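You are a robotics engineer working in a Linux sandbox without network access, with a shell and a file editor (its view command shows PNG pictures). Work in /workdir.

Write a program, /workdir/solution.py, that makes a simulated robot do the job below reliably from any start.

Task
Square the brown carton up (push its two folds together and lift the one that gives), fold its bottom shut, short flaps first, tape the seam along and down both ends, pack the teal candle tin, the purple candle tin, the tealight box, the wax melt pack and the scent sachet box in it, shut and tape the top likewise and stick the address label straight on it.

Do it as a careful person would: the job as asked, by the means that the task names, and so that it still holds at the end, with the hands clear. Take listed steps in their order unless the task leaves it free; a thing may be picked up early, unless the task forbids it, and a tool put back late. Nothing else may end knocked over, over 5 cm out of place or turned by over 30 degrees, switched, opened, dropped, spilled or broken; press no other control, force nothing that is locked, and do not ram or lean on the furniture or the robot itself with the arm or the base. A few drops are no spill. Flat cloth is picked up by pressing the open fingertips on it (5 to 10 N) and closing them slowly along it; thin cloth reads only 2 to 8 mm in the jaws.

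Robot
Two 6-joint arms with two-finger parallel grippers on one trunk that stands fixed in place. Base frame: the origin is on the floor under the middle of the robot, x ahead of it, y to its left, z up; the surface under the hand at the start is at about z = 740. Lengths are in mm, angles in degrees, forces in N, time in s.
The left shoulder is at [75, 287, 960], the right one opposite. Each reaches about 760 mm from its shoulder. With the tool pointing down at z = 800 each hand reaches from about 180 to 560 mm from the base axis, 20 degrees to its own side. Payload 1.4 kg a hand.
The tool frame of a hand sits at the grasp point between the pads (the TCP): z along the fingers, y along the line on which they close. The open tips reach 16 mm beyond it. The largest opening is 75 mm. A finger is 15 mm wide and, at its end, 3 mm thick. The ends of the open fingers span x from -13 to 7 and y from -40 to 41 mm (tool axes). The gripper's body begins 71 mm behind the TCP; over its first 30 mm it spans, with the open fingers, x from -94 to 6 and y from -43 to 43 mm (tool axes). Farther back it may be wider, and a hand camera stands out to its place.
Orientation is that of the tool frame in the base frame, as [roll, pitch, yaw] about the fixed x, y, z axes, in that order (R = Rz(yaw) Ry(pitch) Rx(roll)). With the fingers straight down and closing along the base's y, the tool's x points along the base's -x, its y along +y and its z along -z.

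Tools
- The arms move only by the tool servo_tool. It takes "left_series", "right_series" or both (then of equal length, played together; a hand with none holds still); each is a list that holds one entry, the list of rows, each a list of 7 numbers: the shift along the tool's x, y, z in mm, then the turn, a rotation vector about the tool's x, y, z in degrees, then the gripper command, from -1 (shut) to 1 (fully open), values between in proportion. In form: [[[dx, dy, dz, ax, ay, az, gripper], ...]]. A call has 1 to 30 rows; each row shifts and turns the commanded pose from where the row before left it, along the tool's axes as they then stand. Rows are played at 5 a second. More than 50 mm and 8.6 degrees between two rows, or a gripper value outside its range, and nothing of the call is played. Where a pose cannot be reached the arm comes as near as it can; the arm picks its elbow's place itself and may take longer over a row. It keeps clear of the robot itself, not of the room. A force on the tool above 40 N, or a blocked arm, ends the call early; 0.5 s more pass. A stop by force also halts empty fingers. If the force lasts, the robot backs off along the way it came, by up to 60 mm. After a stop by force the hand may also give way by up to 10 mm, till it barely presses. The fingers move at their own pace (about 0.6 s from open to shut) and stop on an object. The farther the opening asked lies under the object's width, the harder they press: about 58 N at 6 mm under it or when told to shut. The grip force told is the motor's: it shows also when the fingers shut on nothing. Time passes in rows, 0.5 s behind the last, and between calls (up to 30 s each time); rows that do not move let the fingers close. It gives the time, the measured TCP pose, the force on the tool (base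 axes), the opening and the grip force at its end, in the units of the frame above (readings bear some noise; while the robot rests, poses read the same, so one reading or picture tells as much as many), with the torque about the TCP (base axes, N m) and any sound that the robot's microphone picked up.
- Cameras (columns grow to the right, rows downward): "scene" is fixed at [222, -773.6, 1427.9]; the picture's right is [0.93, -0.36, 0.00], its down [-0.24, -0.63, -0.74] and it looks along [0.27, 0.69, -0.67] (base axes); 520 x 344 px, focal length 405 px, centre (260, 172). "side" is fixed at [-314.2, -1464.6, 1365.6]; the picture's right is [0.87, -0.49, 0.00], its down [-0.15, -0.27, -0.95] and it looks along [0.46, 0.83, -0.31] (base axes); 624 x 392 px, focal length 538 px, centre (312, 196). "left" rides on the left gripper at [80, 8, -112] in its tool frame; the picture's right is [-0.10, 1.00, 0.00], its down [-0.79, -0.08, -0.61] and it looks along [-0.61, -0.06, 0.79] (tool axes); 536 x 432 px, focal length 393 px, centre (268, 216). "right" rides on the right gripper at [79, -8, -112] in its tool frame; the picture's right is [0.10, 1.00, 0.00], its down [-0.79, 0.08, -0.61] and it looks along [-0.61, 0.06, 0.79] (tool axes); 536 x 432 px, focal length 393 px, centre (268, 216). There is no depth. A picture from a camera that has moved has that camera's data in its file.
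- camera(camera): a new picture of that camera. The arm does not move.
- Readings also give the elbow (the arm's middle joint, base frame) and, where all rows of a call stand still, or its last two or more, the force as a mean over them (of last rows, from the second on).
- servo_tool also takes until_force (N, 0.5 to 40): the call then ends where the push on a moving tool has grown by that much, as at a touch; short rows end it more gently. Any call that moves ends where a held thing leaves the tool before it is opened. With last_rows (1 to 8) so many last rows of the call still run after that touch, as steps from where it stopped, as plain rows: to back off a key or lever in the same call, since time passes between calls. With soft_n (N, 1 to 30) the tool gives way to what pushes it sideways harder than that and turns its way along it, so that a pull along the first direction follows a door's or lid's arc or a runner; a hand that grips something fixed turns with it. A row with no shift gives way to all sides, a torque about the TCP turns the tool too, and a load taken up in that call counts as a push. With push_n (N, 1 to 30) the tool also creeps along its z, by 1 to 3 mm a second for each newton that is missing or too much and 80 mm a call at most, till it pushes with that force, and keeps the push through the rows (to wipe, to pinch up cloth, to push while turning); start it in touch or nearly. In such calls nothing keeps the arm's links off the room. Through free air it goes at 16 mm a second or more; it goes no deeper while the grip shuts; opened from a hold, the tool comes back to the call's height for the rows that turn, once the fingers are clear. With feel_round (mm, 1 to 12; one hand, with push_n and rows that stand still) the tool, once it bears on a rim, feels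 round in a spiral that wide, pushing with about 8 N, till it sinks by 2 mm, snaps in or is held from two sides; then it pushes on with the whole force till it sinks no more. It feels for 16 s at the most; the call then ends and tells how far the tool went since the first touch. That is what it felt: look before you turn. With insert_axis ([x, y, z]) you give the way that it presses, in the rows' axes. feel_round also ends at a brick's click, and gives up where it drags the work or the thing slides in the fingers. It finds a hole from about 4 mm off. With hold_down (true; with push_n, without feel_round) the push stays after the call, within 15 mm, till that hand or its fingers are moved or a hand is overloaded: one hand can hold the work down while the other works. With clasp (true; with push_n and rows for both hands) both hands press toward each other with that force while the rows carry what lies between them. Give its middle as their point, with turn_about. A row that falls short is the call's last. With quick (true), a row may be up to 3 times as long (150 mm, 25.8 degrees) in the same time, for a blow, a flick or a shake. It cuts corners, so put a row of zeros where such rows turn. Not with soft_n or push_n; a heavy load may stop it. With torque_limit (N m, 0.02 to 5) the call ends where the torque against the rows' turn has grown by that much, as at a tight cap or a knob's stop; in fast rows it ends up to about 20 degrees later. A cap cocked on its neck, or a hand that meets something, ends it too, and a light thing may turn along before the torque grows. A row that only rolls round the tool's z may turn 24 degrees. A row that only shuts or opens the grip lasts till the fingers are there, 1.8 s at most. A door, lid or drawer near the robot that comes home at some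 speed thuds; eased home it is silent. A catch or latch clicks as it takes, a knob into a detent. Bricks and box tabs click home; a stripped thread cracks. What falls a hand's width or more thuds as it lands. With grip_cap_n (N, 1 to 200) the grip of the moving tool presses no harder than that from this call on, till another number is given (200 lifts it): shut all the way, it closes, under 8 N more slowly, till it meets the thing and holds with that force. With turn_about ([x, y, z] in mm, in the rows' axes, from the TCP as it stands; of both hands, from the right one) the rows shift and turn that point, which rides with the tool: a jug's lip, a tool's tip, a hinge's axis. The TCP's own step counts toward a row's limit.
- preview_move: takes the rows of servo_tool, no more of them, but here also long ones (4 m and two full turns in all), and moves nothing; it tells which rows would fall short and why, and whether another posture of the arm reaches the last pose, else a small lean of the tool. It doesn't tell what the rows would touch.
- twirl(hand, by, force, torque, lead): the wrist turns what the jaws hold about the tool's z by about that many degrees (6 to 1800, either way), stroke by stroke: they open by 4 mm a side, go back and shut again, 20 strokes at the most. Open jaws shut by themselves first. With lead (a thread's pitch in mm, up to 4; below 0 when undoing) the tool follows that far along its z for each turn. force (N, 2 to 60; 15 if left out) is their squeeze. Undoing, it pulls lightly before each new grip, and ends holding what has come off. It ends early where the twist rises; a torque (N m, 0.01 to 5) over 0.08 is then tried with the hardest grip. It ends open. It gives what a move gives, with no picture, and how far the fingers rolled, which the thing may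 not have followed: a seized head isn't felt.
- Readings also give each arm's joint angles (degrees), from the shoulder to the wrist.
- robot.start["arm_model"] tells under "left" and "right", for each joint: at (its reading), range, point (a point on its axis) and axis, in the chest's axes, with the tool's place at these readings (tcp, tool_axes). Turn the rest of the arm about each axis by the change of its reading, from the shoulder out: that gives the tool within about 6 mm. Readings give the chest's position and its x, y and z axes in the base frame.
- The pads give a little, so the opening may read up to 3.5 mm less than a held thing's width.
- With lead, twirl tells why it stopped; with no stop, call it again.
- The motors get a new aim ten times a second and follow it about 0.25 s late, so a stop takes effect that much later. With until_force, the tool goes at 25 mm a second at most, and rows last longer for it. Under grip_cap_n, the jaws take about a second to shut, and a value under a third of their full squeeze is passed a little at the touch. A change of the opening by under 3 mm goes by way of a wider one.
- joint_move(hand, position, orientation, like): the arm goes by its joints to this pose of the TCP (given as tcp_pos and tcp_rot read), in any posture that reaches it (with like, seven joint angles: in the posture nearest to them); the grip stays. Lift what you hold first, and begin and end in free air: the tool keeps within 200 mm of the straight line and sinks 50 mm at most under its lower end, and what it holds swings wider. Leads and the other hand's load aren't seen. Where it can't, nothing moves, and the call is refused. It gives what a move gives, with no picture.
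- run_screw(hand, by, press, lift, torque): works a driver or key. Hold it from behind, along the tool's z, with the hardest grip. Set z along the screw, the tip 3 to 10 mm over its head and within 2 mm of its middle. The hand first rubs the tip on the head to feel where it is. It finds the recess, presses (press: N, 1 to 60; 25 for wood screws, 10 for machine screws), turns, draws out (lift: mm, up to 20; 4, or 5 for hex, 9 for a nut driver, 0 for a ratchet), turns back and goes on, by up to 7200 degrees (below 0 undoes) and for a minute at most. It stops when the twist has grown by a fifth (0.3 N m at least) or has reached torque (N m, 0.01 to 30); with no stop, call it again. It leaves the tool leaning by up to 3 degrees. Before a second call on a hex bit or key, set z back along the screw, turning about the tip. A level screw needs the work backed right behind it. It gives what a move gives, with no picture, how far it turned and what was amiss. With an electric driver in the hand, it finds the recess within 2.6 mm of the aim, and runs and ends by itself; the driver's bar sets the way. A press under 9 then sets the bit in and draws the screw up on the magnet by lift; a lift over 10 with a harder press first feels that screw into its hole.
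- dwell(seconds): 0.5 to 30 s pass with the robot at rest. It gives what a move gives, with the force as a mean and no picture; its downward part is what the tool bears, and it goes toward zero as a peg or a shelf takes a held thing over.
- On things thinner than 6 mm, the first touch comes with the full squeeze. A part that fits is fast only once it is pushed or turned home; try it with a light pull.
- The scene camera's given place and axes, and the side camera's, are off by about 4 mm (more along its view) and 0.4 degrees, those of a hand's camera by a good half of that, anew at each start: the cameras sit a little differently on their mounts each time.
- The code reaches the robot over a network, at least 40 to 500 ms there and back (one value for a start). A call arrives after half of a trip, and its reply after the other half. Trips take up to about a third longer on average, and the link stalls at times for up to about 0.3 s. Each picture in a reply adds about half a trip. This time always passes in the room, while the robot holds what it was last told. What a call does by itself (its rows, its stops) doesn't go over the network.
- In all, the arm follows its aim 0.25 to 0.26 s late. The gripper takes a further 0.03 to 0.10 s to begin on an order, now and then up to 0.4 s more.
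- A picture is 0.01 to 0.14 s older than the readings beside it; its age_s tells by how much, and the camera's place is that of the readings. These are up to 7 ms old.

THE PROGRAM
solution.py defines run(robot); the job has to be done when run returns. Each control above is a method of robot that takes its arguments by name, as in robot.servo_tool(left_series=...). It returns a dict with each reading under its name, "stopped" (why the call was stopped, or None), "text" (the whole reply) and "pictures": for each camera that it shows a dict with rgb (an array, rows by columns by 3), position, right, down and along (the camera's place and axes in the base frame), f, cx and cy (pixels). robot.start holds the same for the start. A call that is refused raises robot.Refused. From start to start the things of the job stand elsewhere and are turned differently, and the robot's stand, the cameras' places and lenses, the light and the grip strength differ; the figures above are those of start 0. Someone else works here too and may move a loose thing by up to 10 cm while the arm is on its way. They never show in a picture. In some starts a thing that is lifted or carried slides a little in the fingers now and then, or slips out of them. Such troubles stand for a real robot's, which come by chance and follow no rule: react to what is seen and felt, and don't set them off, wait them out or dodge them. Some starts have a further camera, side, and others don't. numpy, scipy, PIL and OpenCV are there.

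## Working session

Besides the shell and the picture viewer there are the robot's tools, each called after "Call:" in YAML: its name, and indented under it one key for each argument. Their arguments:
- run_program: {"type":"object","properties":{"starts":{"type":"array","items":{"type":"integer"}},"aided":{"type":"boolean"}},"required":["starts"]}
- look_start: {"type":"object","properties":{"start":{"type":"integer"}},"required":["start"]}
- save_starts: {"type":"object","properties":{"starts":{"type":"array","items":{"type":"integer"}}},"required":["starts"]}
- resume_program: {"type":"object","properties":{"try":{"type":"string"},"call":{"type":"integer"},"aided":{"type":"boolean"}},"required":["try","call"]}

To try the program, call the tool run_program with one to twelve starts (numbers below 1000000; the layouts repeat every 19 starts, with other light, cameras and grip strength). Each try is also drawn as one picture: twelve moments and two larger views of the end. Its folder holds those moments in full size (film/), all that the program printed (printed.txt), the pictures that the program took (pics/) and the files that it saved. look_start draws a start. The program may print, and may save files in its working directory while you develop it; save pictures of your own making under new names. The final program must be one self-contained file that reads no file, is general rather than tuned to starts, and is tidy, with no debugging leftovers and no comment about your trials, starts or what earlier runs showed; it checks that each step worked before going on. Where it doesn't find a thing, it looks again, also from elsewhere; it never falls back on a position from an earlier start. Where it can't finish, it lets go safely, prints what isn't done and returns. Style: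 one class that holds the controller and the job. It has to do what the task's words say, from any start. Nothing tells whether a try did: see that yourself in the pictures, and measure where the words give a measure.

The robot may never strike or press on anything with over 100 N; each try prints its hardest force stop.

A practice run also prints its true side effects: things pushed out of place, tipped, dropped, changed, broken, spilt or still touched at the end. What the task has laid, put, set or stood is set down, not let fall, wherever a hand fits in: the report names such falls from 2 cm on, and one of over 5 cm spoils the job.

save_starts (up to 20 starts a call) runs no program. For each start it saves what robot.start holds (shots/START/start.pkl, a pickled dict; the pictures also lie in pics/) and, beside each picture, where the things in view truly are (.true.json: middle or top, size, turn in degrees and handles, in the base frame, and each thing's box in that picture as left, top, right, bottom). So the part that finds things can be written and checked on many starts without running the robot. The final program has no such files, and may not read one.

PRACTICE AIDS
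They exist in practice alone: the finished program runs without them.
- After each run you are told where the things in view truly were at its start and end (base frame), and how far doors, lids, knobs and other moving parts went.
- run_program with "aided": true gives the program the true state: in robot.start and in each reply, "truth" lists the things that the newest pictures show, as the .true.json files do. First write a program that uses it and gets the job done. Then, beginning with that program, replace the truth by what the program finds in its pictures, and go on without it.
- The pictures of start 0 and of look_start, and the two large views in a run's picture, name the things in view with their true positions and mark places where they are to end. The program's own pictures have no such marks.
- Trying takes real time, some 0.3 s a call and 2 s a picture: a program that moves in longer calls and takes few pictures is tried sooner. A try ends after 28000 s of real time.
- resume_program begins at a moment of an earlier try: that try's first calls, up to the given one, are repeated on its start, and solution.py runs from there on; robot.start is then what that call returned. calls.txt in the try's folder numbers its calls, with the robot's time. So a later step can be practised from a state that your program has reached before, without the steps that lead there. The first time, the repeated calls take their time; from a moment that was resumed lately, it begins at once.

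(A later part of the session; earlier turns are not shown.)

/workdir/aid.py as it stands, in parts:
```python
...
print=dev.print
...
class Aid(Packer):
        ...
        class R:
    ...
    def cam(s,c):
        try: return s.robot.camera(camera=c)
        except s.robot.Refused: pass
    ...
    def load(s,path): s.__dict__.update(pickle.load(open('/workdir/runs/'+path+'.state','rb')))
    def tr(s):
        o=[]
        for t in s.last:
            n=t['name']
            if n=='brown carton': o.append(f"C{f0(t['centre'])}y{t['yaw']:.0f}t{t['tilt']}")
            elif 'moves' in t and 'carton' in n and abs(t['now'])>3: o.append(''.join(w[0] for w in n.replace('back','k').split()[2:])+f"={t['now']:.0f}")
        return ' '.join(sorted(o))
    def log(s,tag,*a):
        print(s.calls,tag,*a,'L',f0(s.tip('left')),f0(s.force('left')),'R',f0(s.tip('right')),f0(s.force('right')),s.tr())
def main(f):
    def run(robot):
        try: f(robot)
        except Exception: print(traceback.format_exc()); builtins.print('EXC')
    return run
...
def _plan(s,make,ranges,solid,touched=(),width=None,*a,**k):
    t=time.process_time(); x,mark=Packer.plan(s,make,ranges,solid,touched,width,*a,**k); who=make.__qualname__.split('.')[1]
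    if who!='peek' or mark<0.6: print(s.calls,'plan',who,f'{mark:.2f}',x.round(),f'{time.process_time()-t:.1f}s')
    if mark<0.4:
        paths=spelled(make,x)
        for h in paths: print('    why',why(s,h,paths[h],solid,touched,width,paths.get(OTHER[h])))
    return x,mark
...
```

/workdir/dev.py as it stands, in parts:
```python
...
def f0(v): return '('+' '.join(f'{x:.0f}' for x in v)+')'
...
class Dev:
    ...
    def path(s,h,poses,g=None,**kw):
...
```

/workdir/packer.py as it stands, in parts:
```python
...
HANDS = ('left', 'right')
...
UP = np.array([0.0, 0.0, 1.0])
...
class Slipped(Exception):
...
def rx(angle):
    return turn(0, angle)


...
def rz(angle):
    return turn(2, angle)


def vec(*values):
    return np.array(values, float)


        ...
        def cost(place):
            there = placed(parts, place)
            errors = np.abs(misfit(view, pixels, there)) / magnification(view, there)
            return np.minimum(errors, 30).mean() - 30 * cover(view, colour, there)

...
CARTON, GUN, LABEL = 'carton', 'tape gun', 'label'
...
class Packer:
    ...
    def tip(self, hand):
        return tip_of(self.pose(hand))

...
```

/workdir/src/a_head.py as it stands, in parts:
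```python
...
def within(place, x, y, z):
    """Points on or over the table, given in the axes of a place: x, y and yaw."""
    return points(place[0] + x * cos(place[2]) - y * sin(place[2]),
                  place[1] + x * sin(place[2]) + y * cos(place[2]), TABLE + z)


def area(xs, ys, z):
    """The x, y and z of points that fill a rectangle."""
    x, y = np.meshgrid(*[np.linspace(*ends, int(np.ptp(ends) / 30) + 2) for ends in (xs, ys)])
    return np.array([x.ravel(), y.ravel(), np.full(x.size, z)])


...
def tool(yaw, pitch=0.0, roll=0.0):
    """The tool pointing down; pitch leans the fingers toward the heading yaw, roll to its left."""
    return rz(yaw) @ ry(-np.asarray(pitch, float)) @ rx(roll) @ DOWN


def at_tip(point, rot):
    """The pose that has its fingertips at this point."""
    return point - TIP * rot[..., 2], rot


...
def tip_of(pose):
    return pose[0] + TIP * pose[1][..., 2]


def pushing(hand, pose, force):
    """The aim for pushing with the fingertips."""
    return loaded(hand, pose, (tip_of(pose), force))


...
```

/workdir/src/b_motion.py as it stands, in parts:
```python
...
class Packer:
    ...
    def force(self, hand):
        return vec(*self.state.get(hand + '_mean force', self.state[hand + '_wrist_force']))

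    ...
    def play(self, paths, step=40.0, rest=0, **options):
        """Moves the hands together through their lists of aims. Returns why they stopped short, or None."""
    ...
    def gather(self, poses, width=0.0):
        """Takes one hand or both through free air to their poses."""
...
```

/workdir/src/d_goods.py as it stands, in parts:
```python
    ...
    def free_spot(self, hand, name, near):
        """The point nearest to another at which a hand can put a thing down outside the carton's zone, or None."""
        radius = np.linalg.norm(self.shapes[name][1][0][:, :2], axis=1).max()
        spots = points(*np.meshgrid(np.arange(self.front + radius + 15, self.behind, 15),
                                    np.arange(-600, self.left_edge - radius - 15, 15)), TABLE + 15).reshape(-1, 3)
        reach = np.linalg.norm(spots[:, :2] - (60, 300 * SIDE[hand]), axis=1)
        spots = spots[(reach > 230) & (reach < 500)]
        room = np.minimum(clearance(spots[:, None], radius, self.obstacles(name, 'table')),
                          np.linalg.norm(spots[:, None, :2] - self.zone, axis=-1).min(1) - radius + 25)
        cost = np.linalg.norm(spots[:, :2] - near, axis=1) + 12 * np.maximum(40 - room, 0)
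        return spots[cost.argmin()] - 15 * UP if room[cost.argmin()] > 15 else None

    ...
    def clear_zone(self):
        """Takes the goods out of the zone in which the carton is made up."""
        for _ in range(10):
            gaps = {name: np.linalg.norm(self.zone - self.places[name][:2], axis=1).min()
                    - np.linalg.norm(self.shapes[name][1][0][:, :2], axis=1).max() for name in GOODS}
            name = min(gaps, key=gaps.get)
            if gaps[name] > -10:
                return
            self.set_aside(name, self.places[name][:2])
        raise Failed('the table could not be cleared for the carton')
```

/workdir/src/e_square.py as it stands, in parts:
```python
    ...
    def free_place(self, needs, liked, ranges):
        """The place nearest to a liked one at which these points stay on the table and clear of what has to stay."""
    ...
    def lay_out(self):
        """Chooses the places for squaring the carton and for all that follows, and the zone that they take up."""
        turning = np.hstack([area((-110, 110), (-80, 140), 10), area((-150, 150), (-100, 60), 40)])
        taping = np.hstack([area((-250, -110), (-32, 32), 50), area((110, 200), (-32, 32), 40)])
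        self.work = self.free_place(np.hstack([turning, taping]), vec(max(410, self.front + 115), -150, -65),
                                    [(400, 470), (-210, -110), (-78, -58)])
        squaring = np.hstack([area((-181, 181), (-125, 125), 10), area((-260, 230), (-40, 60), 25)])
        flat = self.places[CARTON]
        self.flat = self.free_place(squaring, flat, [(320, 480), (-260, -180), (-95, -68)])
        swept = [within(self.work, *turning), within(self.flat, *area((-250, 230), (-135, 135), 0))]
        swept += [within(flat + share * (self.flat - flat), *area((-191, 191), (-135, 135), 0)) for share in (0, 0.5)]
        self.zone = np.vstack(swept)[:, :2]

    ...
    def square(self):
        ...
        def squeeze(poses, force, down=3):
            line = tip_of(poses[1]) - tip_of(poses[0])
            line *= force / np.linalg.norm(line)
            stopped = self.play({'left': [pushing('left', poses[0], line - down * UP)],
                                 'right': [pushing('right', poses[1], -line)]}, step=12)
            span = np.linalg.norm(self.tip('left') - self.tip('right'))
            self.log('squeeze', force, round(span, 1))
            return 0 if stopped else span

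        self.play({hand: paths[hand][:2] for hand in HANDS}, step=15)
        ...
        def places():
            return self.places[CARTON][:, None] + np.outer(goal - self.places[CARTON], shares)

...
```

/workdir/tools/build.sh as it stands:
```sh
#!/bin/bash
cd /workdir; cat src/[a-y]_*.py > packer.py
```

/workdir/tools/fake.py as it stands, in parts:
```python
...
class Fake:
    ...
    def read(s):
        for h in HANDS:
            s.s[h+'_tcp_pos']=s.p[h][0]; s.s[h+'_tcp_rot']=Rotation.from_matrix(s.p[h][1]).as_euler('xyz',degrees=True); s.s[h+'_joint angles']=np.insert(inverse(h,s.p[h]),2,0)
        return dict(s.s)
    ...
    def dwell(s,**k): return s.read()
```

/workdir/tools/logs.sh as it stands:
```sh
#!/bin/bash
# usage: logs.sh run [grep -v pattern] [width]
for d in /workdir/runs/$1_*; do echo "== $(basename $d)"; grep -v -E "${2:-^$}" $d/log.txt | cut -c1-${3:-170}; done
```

```bash
cd /workdir; tools/logs.sh 035 '^  File|^    [a-z~^]' 160; grep -h why runs/035*/log.txt
```

```text
== 035_start14
##### survey call 31 t 70.6
240.0 346.99260592362896 744.0 {'teal ': '(-14 2 0)', 'purpl': '(-15 -0 0)', 'teali': '(-15 1 1)', 'wax m': '(-14 0 -0)', 'scent': '(-13 1 1)', 'carto': '(-12 4
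work [ 400. -210.  -63.] flat [ 420.  -260.   -71.4] now [ 432.2 -384.1  -58.5]
31 plan carrying -0.80 [-53.  -0.  55.  -6.] 0.1s
31 plan carrying 1.00 [ 10. -46.   5.   0.] 0.1s
31 plan carrying 1.00 [ 10. -46.   5.   0.] 0.1s
33 spot scent sachet box (552 -213 -70) moved (3 0 -1) 1.00 1.00 err (-10 1 -0)
35 above [-0.7 -0.4 -1.4] L (87 556 963) (-0 0 0) R (552 -212 818) (-0 0 1) C(405 -320 742)y-59t0 kw=178
36 down [-0.9 -0.1  0.5] L (87 556 963) (1 0 -1) R (551 -213 747) (0 0 1) C(405 -320 742)y-59t0 kw=178
37 grip 38.2 [-0.7 -0.3 -0.6] L (87 556 964) (0 0 0) R (551 -213 746) (1 0 2) C(405 -320 742)y-59t0 kw=178
42 put [ 0.5 -1.   1.3] L (86 556 964) (0 0 0) R (291 -541 748) (-1 0 6) C(405 -320 742)y-59t0 kw=178
45 spot scent sachet box (294 -542 -46) moved (3 -2 -0) 1.00 1.00 err (-13 1 1)
46 plan carrying 1.00 [-33. -45.  19.   0.] 0.1s
46 plan carrying 1.00 [-20.  51.  13.   0.] 0.1s
46 plan carrying 1.00 [-6. 44. 18. -0.] 0.1s
49 spot teal candle tin (452 -15 -8) moved (-0 2 0) 0.83 0.80 err (-15 4 0)
51 above [ 0.4  1.8 -1.1] L (86 556 964) (-0 0 -0) R (452 -15 822) (-3 -2 -0) C(405 -320 742)y-59t0
52 down [-0.3  0.5  1.8] L (86 556 964) (-1 1 -1) R (452 -15 754) (1 -0 1) C(405 -320 742)y-59t0
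53 grip 53.0 [-0.5  0.8  1.5] L (86 556 964) (0 0 0) R (452 -14 753) (-2 -2 1) C(405 -320 742)y-59t0
59 put [-0.9  1.5  2.1] L (86 556 964) (0 0 0) R (415 31 754) (-1 -1 2) C(405 -320 742)y-59t0
62 spot teal candle tin (418 33 25) moved (2 3 -17) 0.81 0.90 err (-13 4 0)
63 plan carrying 1.00 [-69. -34.  12.  -0.] 0.1s
63 plan carrying 1.00 [43. 47.  5.  0.] 0.1s
63 plan carrying 1.00 [43. 47.  5.  0.] 0.1s
65 spot purple candle tin (283 -94 1) moved (-0 1 3) 0.88 1.00 err (-15 1 0)
67 above [ 0.9  1.7 -1. ] L (87 556 964) (0 -0 -0) R (283 -94 821) (-1 -2 1) C(405 -320 742)y-59t0 kw=178
68 down [-0.2  0.9  0.2] L (87 556 964) (1 0 -0) R (283 -93 752) (-1 -0 1) C(405 -320 742)y-59t0 kw=178
69 grip 52.7 [ 0.6  1.  -0.3] L (87 556 964) (0 0 0) R (284 -93 752) (1 1 2) C(405 -320 742)y-59t0 kw=178
74 put [ 0.3 -0.  -0.6] L (87 556 964) (-0 0 1) R (281 -60 751) (-0 1 4) C(405 -320 742)y-59t0 kw=178
77 spot purple candle tin (281 -60 8) moved (-0 0 3) 0.83 1.00 err (-13 2 0)
##### cleared call 78 t 174.3
78 plan drag 1.00 [0. 8.] 0.2s
80 spot carton (431 -384 -59) moved (-1 0 -0) 0.94 0.85 err (-12 4 0)
82 dragged L (86 556 964) (0 0 -1) R (417 -263 748) (3 -5 14) C(405 -198 742)y-69t0 kw=178
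87 spot carton (417 -271 -69) moved (-3 -11 2) 0.99 1.72 err (-14 -0 -0)
##### dragged call 87 t 197.4
87 plan square 0.07 [-25.  -5.  -0.   0.] 1.5s
90 spot carton (418 -268 -69) moved (0 3 0) 0.97 0.63 err (-14 3 0)
92 squeeze 5 361.9 L (354 -98 743) (-3 7 4) R (480 -437 741) (-2 -3 -0) C(406 -198 742)y-69t0 kw=178
93 squeeze 12 358.0 L (355 -99 744) (-3 11 7) R (481 -434 741) (2 -10 0) C(406 -198 742)y-69t0 kw=178
94 squeeze 12 357.0 L (355 -99 744) (-4 10 2) R (479 -429 798) (3 -9 0) C(406 -198 759)y-69t9 kw=178
95 squeeze 16 354.0 L (355 -100 745) (-2 13 4) R (479 -427 800) (7 -14 1) C(406 -198 759)y-69t10 kw=178
96 squeeze 20 352.2 L (356 -101 745) (-9 20 -2) R (480 -426 800) (7 -17 2) C(406 -198 759)y-69t10 kw=178
97 squeeze 23 350.1 L (356 -102 745) (-10 22 -2) R (480 -425 800) (7 -19 3) C(406 -198 759)y-69t10 kw=178
98 squeeze 26 348.5 L (357 -103 745) (-10 22 1) R (479 -425 799) (10 -22 3) C(406 -198 759)y-69t9 kw=178
99 squeeze 4 361.3 L (352 -94 743) (2 0 4) R (479 -427 804) (6 -6 0) C(404 -194 760)y-69t10 kw=178
100 squeeze 4 360.6 L (350 -93 743) (-4 6 3) R (479 -419 826) (4 -6 1) C(403 -191 767)y-68t14 kw=178
101 squeeze 4 359.7 L (348 -88 743) (-1 4 4) R (477 -408 847) (0 -7 2) C(400 -185 773)y-68t17 kw=178
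102 squeeze 4 358.0 L (345 -84 743) (1 5 7) R (473 -391 874) (6 -12 4) C(398 -178 781)y-67t22 kw=178
103 squeeze 4 356.7 L (344 -82 741) (-0 6 8) R (470 -381 889) (7 -15 7) C(396 -174 785)y-67t25 kw=178
104 squeeze 4 355.0 L (344 -82 742) (0 8 9) R (470 -373 901) (9 -19 9) C(396 -172 789)y-67t27 kw=178
105 squeeze 4 353.6 L (343 -82 741) (0 14 15) R (471 -362 915) (10 -24 15) C(397 -168 794)y-66t30 kw=178
  STOP 106 stopped in row 3 (right hand): the arm was blocked (hand on something outside); the commanded pose is now the measured one
106 squeeze 4 367.1 L (339 -80 742) (0 1 1) R (468 -360 942) (-0 -0 1) C(401 -183 762)y-66t6 kw=178
107 over L (350 -94 742) (-0 4 4) R (408 -245 867) (0 -1 0) C(408 -193 742)y-67t0 kw=178
108 over L (354 -97 743) (0 -0 1) R (404 -228 862) (-2 -1 1) C(410 -197 742)y-67t0 kw=178
109 over L (308 11 827) (1 -1 -3) R (401 -219 862) (-1 0 0) C(410 -197 742)y-67t0 kw=178
110 over L (308 10 828) (-0 -0 -0) R (379 -164 820) (-0 -1 1) C(410 -197 742)y-67t0 kw=178
113 squared L (309 9 828) (1 -0 -0) R (446 -342 911) (-1 0 -1) C(410 -197 742)y-67t0 kw=178
117 spot carton FAILED
122 spot carton FAILED
127 spot carton (388 -229 -158) moved (-2 -31 -89) 0.66 1.22 err (-22 -32 89)
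##### squared call 127 t 279.6
127 plan flip -8.25 [37. -1.  1. 30. -1.  9.] 0.1s
Traceback (most recent call last):
packer.Failed: there is no room for the hands at the carton

== 035_start8
##### survey call 30 t 66.8
252.0 490.5820651673092 723.0 {'teal ': '(-2 -0 0)', 'purpl': '(2 2 0)', 'teali': '(1 0 0)', 'wax m': '(-1 -3 -0)', 'scent': '(0 -1 -1)', 'carto': '(-4 0 -1)', 
work [ 410. -150.  -65.] flat [ 420. -180.  -95.] now [ 459.5 -236.9  -96.6]
30 plan carrying 1.00 [-46. -33.   5.   0.] 0.1s
30 plan carrying 1.00 [49. 58.  5.  0.] 0.1s
30 plan carrying 1.00 [-46. -33.   5.   0.] 0.1s
32 spot teal candle tin (336 17 -4) moved (2 -2 6) 0.82 1.00 err (1 -2 0)
35 above [-1.7 -0.6  1.7] L (336 16 823) (-0 1 -0) R (83 -566 964) (-0 -2 0) C(474 -159 742)y-96t0 kw=178
36 down [-1.6  0.9  2.9] L (334 18 755) (-1 -1 2) R (83 -566 964) (-0 -2 0) C(474 -159 742)y-96t0
37 grip 53.0 [-1.1  0.9  1.1] L (334 18 753) (-0 0 1) R (83 -566 964) (0 -1 0) C(474 -159 742)y-96t0
42 put [2.9 0.5 0.4] L (341 121 752) (-2 2 0) R (83 -566 964) (1 -0 -0) C(474 -159 742)y-96t0
45 spot teal candle tin (342 119 21) moved (4 -1 12) 0.83 1.00 err (1 -1 0)
##### cleared call 46 t 98.6
46 plan drag 1.00 [0. 8.] 0.2s
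48 spot carton (464 -232 -96) moved (4 4 0) 0.87 0.78 err (-0 4 -0)
50 dragged L (89 571 964) (-0 1 1) R (433 -182 750) (5 -6 18) C(447 -112 742)y-96t0 kw=178
55 spot carton (436 -185 -95) moved (16 -5 -0) 1.00 1.75 err (1 4 -0)
##### dragged call 55 t 118.3
55 plan square -0.56 [-23.  -0.   3.  21.] 1.2s
58 spot carton (435 -183 -95) moved (-1 2 0) 0.94 0.60 err (-0 6 0)
60 squeeze 5 363.2 L (451 -2 742) (6 4 6) R (420 -364 742) (0 -6 1) C(444 -103 742)y-95t0 kw=178
61 squeeze 12 359.2 L (451 -5 742) (-1 14 4) R (420 -362 742) (-2 -10 0) C(444 -103 742)y-95t0 kw=178
62 squeeze 12 357.9 L (451 -5 742) (-2 14 2) R (420 -357 799) (-1 -11 -0) C(444 -102 759)y-95t9 kw=178
63 squeeze 16 355.7 L (451 -6 743) (7 12 4) R (417 -355 800) (1 -13 0) C(443 -102 759)y-95t9 kw=178
64 squeeze 20 352.5 L (450 -7 743) (-1 20 -2) R (420 -354 801) (-2 -18 2) C(444 -102 760)y-95t9 kw=178
65 squeeze 23 350.9 L (450 -8 744) (-4 24 -2) R (419 -353 800) (-2 -18 4) C(444 -102 759)y-95t9 kw=178
66 squeeze 4 363.3 L (450 5 742) (-5 6 0) R (422 -351 805) (1 -6 1) C(443 -95 760)y-94t10 kw=178
67 squeeze 4 362.0 L (450 5 742) (2 3 2) R (422 -346 826) (0 -9 -1) C(443 -94 766)y-95t13 kw=178
68 squeeze 4 361.2 L (450 5 742) (2 4 3) R (422 -339 846) (-1 -10 1) C(443 -93 772)y-95t17 kw=178
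69 squeeze 4 358.7 L (451 8 742) (5 3 5) R (423 -325 874) (-2 -16 4) C(444 -87 781)y-95t21 kw=178
70 squeeze 4 356.3 L (451 9 743) (6 5 5) R (423 -315 889) (-3 -21 8) C(444 -83 786)y-95t24 kw=178
71 squeeze 4 354.3 L (451 10 743) (5 7 5) R (420 -306 900) (-4 -24 10) C(443 -80 790)y-96t26 kw=178
72 squeeze 4 353.8 L (451 11 743) (5 9 8) R (413 -297 913) (-4 -29 15) C(441 -76 794)y-97t28 kw=178
  STOP 73 stopped in row 1 (right hand): the arm was blocked (hand on something outside); the commanded pose is now the measured one
73 squeeze 4 365.3 L (452 12 743) (0 3 4) R (411 -305 919) (0 1 1) C(438 -92 742)y-98t0 kw=178
74 over L (454 -1 751) (-1 2 11) R (444 -161 873) (-3 -2 0) C(437 -96 742)y-98t0 kw=178
75 over L (451 -7 767) (-3 4 23) R (446 -144 867) (-3 -2 -0) C(437 -96 742)y-98t0 kw=178
76 over L (459 114 828) (-0 -0 0) R (445 -135 866) (-2 -3 -1) C(437 -96 742)y-98t0 kw=178
77 over L (459 114 828) (-0 0 -1) R (450 -78 823) (-4 -3 -1) C(437 -96 742)y-98t0 kw=178
80 squared L (459 113 828) (-0 0 -0) R (435 -265 917) (3 2 -0) C(437 -96 742)y-98t0 kw=178
84 spot carton FAILED
89 spot carton FAILED
94 spot carton FAILED
99 spot carton FAILED
104 spot carton FAILED
109 spot carton FAILED
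114 spot carton FAILED
119 spot carton FAILED
124 spot carton FAILED
Traceback (most recent call last):
packer.Failed: the carton is not to be found

    why left slack 4@0 q[ 41.  83.  18.  28.  68. -17.]; solid -11 label ball -17 moment 1; touched -8 table ball -10 moment 1; gap 410@0
    why left slack 37@0 q[47. 50. 69. 51. 81. 43.]; solid 1 wax melt pack ball -17 moment 12; touched 17 table ball -42 moment 12; gap 41@16
    why right slack 19@7 q[ -4.  37.  75.  69.  90. -25.]; solid 70 tape gun ball -19 moment 1; touched 39 table ball -42 moment 2; gap 41@16
    why left slack -99@0 q[ 38.  nan  nan  nan  58. -37.]; gap nan@0
    why right slack -20@10 q[-18.  52.  36. 108.  63. -46.]; solid 0 robot ball -10 moment 1; touched 8 0 ball -17 moment 2; gap nan@0
    why left slack 24@0 q[31. 61. 48. 64. 77.  3.]; solid -8 tealight box ball -17 moment 12; touched 16 table ball -42 moment 12; gap 27@16
    why right slack 14@16 q[ 40.  60.  55.  74. 128.  38.]; solid 54 tape gun ball -31 moment 1; touched 38 table ball -42 moment 2; gap 27@16
```

```bash
cd /workdir; python3 - <<'E'
s=open('src/e_square.py').read()
s=s.replace('''        squaring = np.hstack([area((-181, 181), (-125, 125), 10), area((-260, 230), (-40, 60), 25)])
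''','''        squaring = np.hstack([area((-181, 181), (-125, 125), 10), area((-310, 230), (-15, 95), 22)])
        wrist = area((-400, -310), (0, 85), 55)
''')
s=s.replace("self.free_place(squaring, flat, [(320, 480), (-260, -180), (-95, -68)])","self.free_place(np.hstack([squaring, wrist]), flat, [(320, 460), (-270, -200), (-92, -66)])")
s=s.replace("within(self.flat, *area((-250, 230), (-135, 135), 0))]","within(self.flat, *squaring),\n                 within(self.places[GUN], *area((-170, 130), (-70, 60), 0))]")
s=s.replace("for share in (0, 0.5)]","for share in (0, 0.5, 1)]")
s=s.replace("area((-191, 191), (-135, 135), 0)","area((-181, 181), (-125, 125), 0)")
s=s.replace("            return 0 if stopped else span\n","            return 0 if stopped else span + 0.6 * force\n")
open('src/e_square.py','w').write(s)
s=open('src/d_goods.py').read()
s=s.replace("if gaps[name] > -10:","if gaps[name] > 5:").replace("- radius + 25)","- radius + 15)").replace("room[cost.argmin()] > 15","room[cost.argmin()] > 22")
import re
s=re.sub(r" *self.log\('(above|down|grip|put)'.*\n","",s)
open('src/d_goods.py','w').write(s)
s=open('aid.py').read()
s=s.replace("print(s.calls,tag,*a,'L',f0(s.tip('left')),f0(s.force('left')),'R',f0(s.tip('right')),f0(s.force('right')),s.tr())","print(s.calls,tag,*a,*[h[0].upper()+f0(s.tip(h))+f0(s.force(h)) for h in HANDS if abs(s.tip(h)[1])<540 or s.tip(h)[0]>130],s.tr())")
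s=s.replace("if who!='peek' or mark<0.6:","if who not in('peek','carrying') or mark<0.6:")
s=s.replace("print(traceback.format_exc())","print(traceback.format_exc(limit=-2))")
open('aid.py','w').write(s)
E
tools/build.sh
```

```text
(no output)
```

Call:
run_program:
  starts: [3,17]
  aided: true

```text
start 3: the program ran to its end; ended at 152 s after 72 calls; force stops 0; side effects: none; picture: runs/036_start3/film.png
truly, at the start (base frame, mm): brown carton middle [335.0, -197.0, 742.0], turned -103.0 degrees; candle tin middle [203.0, 81.0, 759.0], turned -15.0 degrees; brown carton inside top [292.0, -186.0, 818.0], turned -103.0 degrees; candle tin middle [323.0, 153.0, 759.0], turned 108.0 degrees; tealight box middle [321.0, 30.0, 758.0], turned 119.0 degrees; wax melt pack middle [260.0, 268.0, 752.0], turned -99.0 degrees; scent sachet box middle [470.0, 159.0, 751.0], turned -96.0 degrees; address label middle [408.0, 43.0, 815.0], turned -88.0 degrees; brown carton left bottom flap middle [260.0, -148.0, 748.0], turned to 0.0 degrees (shut 90.0, open 0.0); brown carton left wall middle [342.0, -167.0, 748.0], turned to 2.0 degrees (shut 90.0, open 0.0); brown carton front bottom flap middle [249.0, -176.0, 742.0], turned to 0.0 degrees (shut 90.0, open 0.0); brown carton left top flap middle [425.0, -187.0, 748.0], turned to 0.0 degrees (shut 90.0, open 0.0); brown carton front top flap middle [422.0, -217.0, 742.0], turned to 0.0 degrees (shut 90.0, open 0.0); brown carton back bottom flap middle [214.0, -322.0, 751.0], turned to 0.0 degrees (shut 90.0, open 0.0); brown carton back wall middle [301.0, -342.0, 751.0], turned to 178.0 degrees (shut 90.0, open 0.0); label feeder middle [441.0, 44.0, 777.0], turned -88.0 degrees
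truly, at the end (base frame, mm): brown carton middle [339.0, -196.0, 742.0], turned -100.0 degrees; candle tin middle [203.0, 81.0, 759.0], turned -15.0 degrees; brown carton inside top [295.0, -188.0, 818.0], turned -100.0 degrees; candle tin middle [323.0, 153.0, 759.0], turned 108.0 degrees; tealight box middle [386.0, 252.0, 758.0], turned -147.0 degrees; wax melt pack middle [260.0, 268.0, 752.0], turned -99.0 degrees; address label middle [408.0, 43.0, 815.0], turned -88.0 degrees; brown carton left bottom flap middle [261.0, -152.0, 748.0], turned to 0.0 degrees (shut 90.0, open 0.0); brown carton front bottom flap middle [252.0, -181.0, 742.0], turned to 0.2 degrees (shut 90.0, open 0.0); brown carton left wall middle [345.0, -166.0, 748.0], turned to 2.0 degrees (shut 90.0, open 0.0); label feeder middle [441.0, 44.0, 777.0], turned -88.0 degrees; brown carton left top flap middle [428.0, -181.0, 748.0], turned to 0.0 degrees (shut 90.0, open 0.0); brown carton right bottom flap middle [225.0, -359.0, 744.0], turned to -0.0 degrees (shut 90.0, open 0.0); brown carton front top flap middle [427.0, -211.0, 742.0], turned to 0.1 degrees (shut 90.0, open 0.0); brown carton back bottom flap middle [226.0, -328.0, 751.0], turned to 0.0 degrees (shut 90.0, open 0.0); red tape gun middle [378.0, -592.0, 769.0], turned 14.0 degrees
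truly, parts that move: brown carton left bottom flap turns from 90 (shut) to 0 (open) degrees: 0 at the start, 0 to 0 on the way, 0 at the end; brown carton left wall turns from 90 (shut) to 0 (open) degrees: 2 at the start, 2 to 2 on the way, 2 at the end; brown carton front bottom flap turns from 90 (shut) to 0 (open) degrees: 0 at the start, 0 to 0.2 on the way, 0.2 at the end; brown carton left top flap turns from 90 (shut) to 0 (open) degrees: 0 at the start, 0 to 0 on the way, 0 at the end; brown carton front top flap turns from 90 (shut) to 0 (open) degrees: 0 at the start, 0 to 0.1 on the way, 0.1 at the end; brown carton back bottom flap turns from 90 (shut) to 0 (open) degrees: 0 at the start, 0 to 0 on the way, 0 at the end; brown carton back wall turns from 90 (shut) to 0 (open) degrees: 178 at the start, 178 to 178 on the way, 178 at the end; brown carton right bottom flap turns from 90 (shut) to 0 (open) degrees: -0 at the start, -0 to -0 on the way, -0 at the end
EXC

start 17: the program ran to its end; ended at 339 s after 165 calls; force stops 0; side effects: none; picture: runs/036_start17/film.png
truly, at the start (base frame, mm): brown carton middle [523.0, -275.0, 742.0], turned -90.0 degrees; candle tin middle [574.0, -93.0, 759.0], turned 18.0 degrees; brown carton inside top [478.0, -275.0, 818.0], turned -90.0 degrees; candle tin middle [519.0, 170.0, 759.0], turned 50.0 degrees; tealight box middle [378.0, 59.0, 758.0], turned 87.0 degrees; wax melt pack middle [459.0, -36.0, 752.0], turned -107.0 degrees; scent sachet box middle [629.0, 112.0, 751.0], turned 145.0 degrees; address label middle [666.0, -40.0, 815.0], turned -90.0 degrees; brown carton left bottom flap middle [438.0, -245.0, 748.0], turned to 0.0 degrees (shut 90.0, open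 0.0); brown carton front bottom flap middle [434.0, -275.0, 742.0], turned to 0.0 degrees (shut 90.0, open 0.0); brown carton left wall middle [523.0, -245.0, 748.0], turned to 2.0 degrees (shut 90.0, open 0.0); brown carton back bottom flap middle [434.0, -425.0, 751.0], turned to 0.0 degrees (shut 90.0, open 0.0); brown carton left top flap middle [608.0, -245.0, 748.0], turned to 0.0 degrees (shut 90.0, open 0.0); brown carton right bottom flap middle [438.0, -455.0, 744.0], turned to -0.0 degrees (shut 90.0, open 0.0); brown carton back wall middle [523.0, -425.0, 751.0], turned to 178.0 degrees (shut 90.0, open 0.0); brown carton front top flap middle [612.0, -275.0, 742.0], turned to 0.0 degrees (shut 90.0, open 0.0)
truly, at the end (base frame, mm): brown carton middle [483.0, -218.0, 742.0], turned -88.0 degrees; candle tin middle [490.0, 87.0, 759.0], turned 86.0 degrees; brown carton inside top [439.0, -219.0, 818.0], turned -88.0 degrees; candle tin middle [519.0, 170.0, 759.0], turned 50.0 degrees; tealight box middle [378.0, 59.0, 758.0], turned 87.0 degrees; wax melt pack middle [425.0, 262.0, 752.0], turned -14.0 degrees; scent sachet box middle [629.0, 112.0, 751.0], turned 145.0 degrees; address label middle [666.0, -40.0, 815.0], turned -90.0 degrees; brown carton right bottom flap middle [403.0, -400.0, 744.0], turned to 0.1 degrees (shut 90.0, open 0.0); brown carton back bottom flap middle [399.0, -370.0, 751.0], turned to 0.2 degrees (shut 90.0, open 0.0)
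truly, parts that move: brown carton left bottom flap turns from 90 (shut) to 0 (open) degrees: 0 at the start, 0 to 0.1 on the way, 0.1 at the end; brown carton front bottom flap turns from 90 (shut) to 0 (open) degrees: 0 at the start, 0 to 0.1 on the way, 0 at the end; brown carton left wall turns from 90 (shut) to 0 (open) degrees: 2 at the start, 2 to 2 on the way, 2 at the end; brown carton back bottom flap turns from 90 (shut) to 0 (open) degrees: 0 at the start, 0 to 0.2 on the way, 0.2 at the end; brown carton left top flap turns from 90 (shut) to 0 (open) degrees: 0 at the start, 0 to 0.1 on the way, 0.1 at the end; brown carton right bottom flap turns from 90 (shut) to 0 (open) degrees: -0 at the start, -0 to 0.1 on the way, 0.1 at the end; brown carton back wall turns from 90 (shut) to 0 (open) degrees: 178 at the start, 178 to 178 on the way, 178 at the end; brown carton front top flap turns from 90 (shut) to 0 (open) degrees: 0 at the start, 0 to 0.1 on the way, 0 at the end
EXC
```

```bash
cd /workdir; tools/logs.sh 036 '^  File|^      ' 150
```

```text
== 036_start17
##### survey call 32 t 79.3
348.0 351.83054846386335 856.0 {'teal ': '(-5 10 0)', 'purpl': '(-11 9 0)', 'teali': '(-8 6 2)', 'wax m': '(-6 7 1)', 'scent': '(-10 11 1)', 'carto': 
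work [ 470.  -147.5  -65.5] flat [ 460. -270.  -89.] now [ 521.  -344.1  -89. ]
34 spot wax melt pack (452 -35 74) moved (-1 -6 -0) 1.00 0.80 err (-7 1 1)
47 spot wax melt pack (411 270 167) moved (-2 -0 -0) 1.00 0.72 err (-14 8 1)
51 spot teal candle tin (570 -89 -10) moved (1 -6 -6) 0.82 0.63 err (-4 4 0)
63 spot teal candle tin (481 89 76) moved (2 -1 17) 0.83 0.60 err (-38 -81 0)
##### cleared call 64 t 153.4
64 plan drag 1.00 [0. 8.] 0.1s
66 spot carton (518 -341 -89) moved (-3 4 -0) 1.00 0.82 err (-3 13 1)
68 dragged R(474 -274 748)(4 -6 17) C(484 -210 742)y-89t0 kw=178
73 spot carton (480 -281 -88) moved (20 -11 1) 0.78 1.75 err (-1 5 1)
73 plan drag 1.00 [0. 8.] 0.2s
75 spot carton (477 -273 -88) moved (-3 8 0) 0.92 0.80 err (-4 13 1)
77 dragged L(340 -68 977)(-2 2 -1) R(472 -271 748)(7 -1 16) C(482 -208 742)y-89t0 kw=178
82 spot carton (480 -282 -88) moved (20 -12 1) 0.71 1.80 err (-1 4 1)
82 plan drag 1.00 [0. 8.] 0.1s
84 spot carton (477 -273 -88) moved (-3 9 0) 0.96 0.80 err (-4 13 1)
86 dragged L(327 -69 972)(2 -2 1) R(472 -271 748)(5 -2 17) C(481 -208 742)y-89t0 kw=178
91 spot carton (481 -280 -88) moved (21 -10 1) 0.68 1.77 err (2 6 1)
##### dragged call 91 t 206.5
91 plan square 1.00 [-0.  9. -4.  7.] 0.5s
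94 spot carton (475 -272 -88) moved (-7 8 -1) 1.00 0.53 err (-5 14 1)
96 squeeze 5 350.7 L(471 -96 744)(5 1 4) R(481 -446 740)(-2 -3 -0) C(481 -203 742)y-89t0 kw=178
97 squeeze 12 345.7 L(471 -98 745)(6 5 4) R(482 -443 739)(2 -10 1) C(481 -203 742)y-89t0 kw=178
98 squeeze 12 344.4 L(469 -98 745)(6 4 3) R(482 -438 797)(2 -8 -1) C(480 -202 758)y-88t9 kw=178
99 squeeze 16 341.5 L(469 -99 746)(-6 17 0) R(483 -436 799)(-2 -12 1) C(480 -202 759)y-88t10 kw=178
100 squeeze 20 338.8 L(469 -101 747)(-6 18 -2) R(483 -435 798)(-0 -14 2) C(481 -202 759)y-88t9 kw=178
101 squeeze 23 335.9 L(469 -102 747)(2 16 -1) R(483 -433 798)(2 -18 4) C(480 -202 759)y-88t9 kw=178
102 squeeze 26 334.4 L(469 -102 747)(-5 24 -3) R(483 -433 797)(0 -20 2) C(480 -202 759)y-88t9 kw=178
103 squeeze 29 332.3 L(469 -103 748)(-4 24 -4) R(485 -431 798)(-2 -21 4) C(481 -202 759)y-88t10 kw=178
104 squeeze 32 329.9 L(469 -104 749)(9 17 0) R(486 -430 798)(0 -25 5) C(481 -201 759)y-88t9 kw=178
105 squeeze 35 327.9 L(468 -105 749)(-6 32 -4) R(486 -429 797)(-2 -26 5) C(480 -201 759)y-88t9 kw=178
  STOP 106 stopped in row 1 (right hand): the arm was blocked (hand on something outside); the commanded pose is now the measured one
106 squeeze 38 353.1 L(462 -93 746)(1 -2 1) R(491 -441 796)(0 -0 0) C(479 -202 742)y-87t0 kw=178
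107 squeeze 4 308.9 L(473 -107 747)(-3 2 -0) R(473 -411 804)(4 -1 -0) C(483 -217 742)y-88t0 kw=178
108 squeeze 4 301.6 L(474 -108 747)(4 -3 -0) R(472 -399 827)(0 -0 -1) C(483 -218 742)y-88t0 kw=178
109 squeeze 4 294.1 L(474 -108 748)(3 -2 -0) R(473 -384 849)(-1 -0 -2) C(483 -218 742)y-88t0 kw=178
110 squeeze 4 280.2 L(474 -106 749)(4 -3 -2) R(474 -356 875)(4 -1 -0) C(483 -218 742)y-88t0 kw=178
111 squeeze 4 267.8 L(474 -105 749)(5 -3 -1) R(474 -333 888)(3 -1 -0) C(483 -218 742)y-88t0 kw=178
112 squeeze 4 253.0 L(473 -104 748)(4 -2 -1) R(474 -308 897)(1 1 -1) C(483 -218 742)y-88t0 kw=178
113 squeeze 4 232.5 L(473 -103 749)(4 -2 -2) R(474 -283 896)(1 0 0) C(483 -218 742)y-88t0 kw=178
114 squeeze 4 209.9 L(474 -103 750)(2 -1 -1) R(476 -258 892)(-4 -0 0) C(483 -218 742)y-88t0 kw=178
115 over L(475 -99 748)(1 -0 -0) R(477 -252 882)(-4 -1 1) C(483 -218 742)y-88t0 kw=178
116 over L(475 -99 748)(0 1 1) R(476 -235 877)(-4 -1 -0) C(483 -218 742)y-88t0 kw=178
117 over L(468 20 825)(-0 0 -0) R(476 -227 879)(-4 -2 -1) C(483 -218 742)y-88t0 kw=178
118 over L(468 20 825)(-0 0 -1) R(475 -169 836)(-1 -2 -0) C(483 -218 742)y-88t0 kw=178
121 squared L(469 20 826)(-0 1 -1) R(476 -360 927)(1 -1 -1) C(483 -218 742)y-88t0 kw=178
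125 spot carton FAILED
130 spot carton FAILED
135 spot carton FAILED
140 spot carton FAILED
145 spot carton FAILED
150 spot carton FAILED
155 spot carton FAILED
160 spot carton FAILED
165 spot carton FAILED
Traceback (most recent call last):
packer.Failed: the carton is not to be found

== 036_start3
##### survey call 30 t 66.0
176.0 438.10202879442807 653.0 {'teal ': '(-2 -1 0)', 'purpl': '(-2 -2 0)', 'teali': '(-3 -2 -1)', 'wax m': '(-2 -3 0)', 'scent': '(-3 -2 2)', 'carto'
work [ 400. -210.  -68.] flat [ 355.  -261.2  -66. ] now [ 316.  -272.4 -102.3]
32 spot tealight box (316 24 -62) moved (-2 -4 0) 1.00 0.60 err (-5 -6 -1)
44 spot tealight box (381 252 34) moved (-6 -3 1) 1.00 0.53 err (-5 0 1)
##### cleared call 45 t 101.6
45 plan drag 1.00 [0. 8.] 0.2s
47 spot carton (318 -268 -104) moved (2 5 -1) 0.96 0.85 err (3 5 -1)
49 dragged R(334 -266 748)(-8 -1 14) kw=178
54 spot carton (324 -279 -101) moved (-31 -18 -35) 0.76 1.73 err (2 -6 -0)
54 plan drag 1.00 [0. 8.] 0.2s
56 spot carton (324 -268 -101) moved (-0 11 0) 0.96 0.82 err (2 5 -0)
58 dragged L(252 -68 992)(-1 2 -1) R(347 -263 748)(-6 -1 13) C(339 -196 742)y-100t0 kw=178
63 spot carton (325 -279 -101) moved (-30 -18 -35) 0.75 1.71 err (2 -6 -1)
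63 plan drag 1.00 [0. 8.] 0.1s
65 spot carton (326 -268 -100) moved (0 11 0) 0.96 0.82 err (2 5 -0)
67 dragged L(252 -68 992)(-1 0 -1) R(346 -263 748)(-5 -1 15) C(339 -196 742)y-100t0 kw=178
72 spot carton (326 -279 -100) moved (-29 -18 -34) 0.76 1.71 err (3 -6 -0)
##### dragged call 72 t 152.2
72 plan square -1.49 [-22.   3.  -0.   1.] 1.6s
    why left slack 37@0 q[47. 53. 64. 51. 79. 16.]; solid -22 label ball -17 moment 12; touched 15 table ball -42 moment 12; gap 27@16
    why right slack 14@14 q[ 27.  35.  93.  74. 118.  42.]; solid 26 robot ball -10 moment 2; touched 39 table ball -42 moment 2; gap 27@16
Traceback (most recent call last):
packer.Failed: there is no room for the hands at the carton
```

```bash
cd /workdir; cat > solution.py <<'E'
import sys; sys.path.insert(0,'/workdir')
from aid import *
@main
def run(robot):
    r=robot.dwell(seconds=0.5); robot.start.update(r)
    p=Aid(robot); st=p.state; p.load('036_start17/dragged'); p.state=st
    place=vec(476,-274,-88); al=rz(place[2])[:,0]
    def P(u,z,roll,pitch): return at_tip(within(place,u,0,z),rz(place[2]+90)@rx(roll)@tool(0,pitch))
    p.gather({'left':P(-200,70,-15,9),'right':P(200,70,0,7)},0)
    def sq(l,r,F,down=3):
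        line=tip_of(r)-tip_of(l); line*=F/np.linalg.norm(line)
        p.play({'left':[pushing('left',l,line-down*UP)],'right':[pushing('right',r,-line)]},step=15)
        return 180-p.T['brown carton back wall']['now']
    for F in (10,15,20,25,30):
        for lr,rr,rz0,lift in ((-15,0,2,25),(-30,0,2,25),(-45,0,2,25),(-30,15,2,25),(-30,35,2,25),(-30,35,6,25),(-30,35,9,25),(-30,-10,2,25),(-30,0,2,0),(-30,35,2,0)):
            L=lambda u=-181:P(u,1,lr,9); R=lambda u=181,z=0:P(u,rz0+z,rr,7)
            p.play({'left':[L(-195)],'right':[R(195)]},step=15)
            sq(L(),R(),7); sq(L(),R(z=lift),8); w=sq(L(),R(z=lift),F)
            p.log('try',F,lr,rr,rz0,lift,w)
            if w>5: p.cam('side'); return
            sq(L(),R(z=lift),7); sq(L(),R(),6); sq(L(),R(),0,0)
E
tail -3 runs/036_start17/calls.txt | cut -c1-150; sed -n 91p runs/036_start17/calls.txt | cut -c1-150
```

```text
163 337.3 s servo_tool
164 338.2 s servo_tool
165 338.5 s camera
91 206.8 s camera
```

Call:
resume_program:
  try: "036_start17"
  call: 91
  aided: true

```text
start 17: the program ran to its end; ended at 668 s after 353 calls; force stops 0; side effects: pk carton back is still touched; picture: runs/037_start17/film.png
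truly, at the start (base frame, mm): brown carton middle [523.0, -275.0, 742.0], turned -90.0 degrees; candle tin middle [574.0, -93.0, 759.0], turned 18.0 degrees; brown carton inside top [478.0, -275.0, 818.0], turned -90.0 degrees; candle tin middle [519.0, 170.0, 759.0], turned 50.0 degrees; tealight box middle [378.0, 59.0, 758.0], turned 87.0 degrees; wax melt pack middle [459.0, -36.0, 752.0], turned -107.0 degrees; scent sachet box middle [629.0, 112.0, 751.0], turned 145.0 degrees; address label middle [666.0, -40.0, 815.0], turned -90.0 degrees; brown carton left bottom flap middle [438.0, -245.0, 748.0], turned to 0.0 degrees (shut 90.0, open 0.0); brown carton front bottom flap middle [434.0, -275.0, 742.0], turned to 0.0 degrees (shut 90.0, open 0.0); brown carton left wall middle [523.0, -245.0, 748.0], turned to 2.0 degrees (shut 90.0, open 0.0); brown carton back bottom flap middle [434.0, -425.0, 751.0], turned to 0.0 degrees (shut 90.0, open 0.0); brown carton left top flap middle [608.0, -245.0, 748.0], turned to 0.0 degrees (shut 90.0, open 0.0); brown carton right bottom flap middle [438.0, -455.0, 744.0], turned to -0.0 degrees (shut 90.0, open 0.0); brown carton back wall middle [523.0, -425.0, 751.0], turned to 178.0 degrees (shut 90.0, open 0.0); brown carton front top flap middle [612.0, -275.0, 742.0], turned to 0.0 degrees (shut 90.0, open 0.0)
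truly, at the end (base frame, mm): brown carton middle [620.0, -275.0, 745.0], turned -121.0 degrees; candle tin middle [493.0, 81.0, 759.0], turned 87.0 degrees; brown carton inside top [580.0, -255.0, 822.0], turned -121.0 degrees; candle tin middle [519.0, 170.0, 759.0], turned 50.0 degrees; tealight box middle [378.0, 59.0, 758.0], turned 87.0 degrees; wax melt pack middle [425.0, 262.0, 752.0], turned -14.0 degrees; scent sachet box middle [629.0, 112.0, 751.0], turned 145.0 degrees; address label middle [666.0, -40.0, 815.0], turned -90.0 degrees; brown carton right wall middle [528.0, -430.0, 742.0], turned to 2.0 degrees (shut 90.0, open 0.0); brown carton back wall middle [543.0, -404.0, 749.0], turned to 178.0 degrees (shut 90.0, open 0.0); brown carton right bottom flap middle [455.0, -386.0, 742.0], turned to 0.1 degrees (shut 90.0, open 0.0); brown carton back bottom flap middle [467.0, -359.0, 749.0], turned to 0.1 degrees (shut 90.0, open 0.0); brown carton right top flap middle [601.0, -473.0, 742.0], turned to 0.2 degrees (shut 90.0, open 0.0); brown carton back top flap middle [620.0, -449.0, 749.0], turned to 0.1 degrees (shut 90.0, open 0.0); brown carton left bottom flap middle [562.0, -206.0, 753.0], turned to 0.3 degrees (shut 90.0, open 0.0); brown carton front bottom flap middle [543.0, -230.0, 745.0], turned to 0.0 degrees (shut 90.0, open 0.0)
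truly, parts that move: brown carton left bottom flap turns from 90 (shut) to 0 (open) degrees: 0 at the start, -0.3 to 0.5 on the way, 0.3 at the end; brown carton front bottom flap turns from 90 (shut) to 0 (open) degrees: 0 at the start, -0.1 to 0.1 on the way, 0 at the end; brown carton left wall turns from 90 (shut) to 0 (open) degrees: 2 at the start, 2 to 2 on the way, 2 at the end; brown carton back bottom flap turns from 90 (shut) to 0 (open) degrees: 0 at the start, 0 to 0.1 on the way, 0.1 at the end; brown carton left top flap turns from 90 (shut) to 0 (open) degrees: 0 at the start, 0 to 0 on the way, 0 at the end; brown carton right bottom flap turns from 90 (shut) to 0 (open) degrees: -0 at the start, -0 to 0.1 on the way, 0.1 at the end; brown carton back wall turns from 90 (shut) to 0 (open) degrees: 178 at the start, 178 to 178 on the way, 178 at the end; brown carton front top flap turns from 90 (shut) to 0 (open) degrees: 0 at the start, 0 to 0.1 on the way, 0.1 at the end
```

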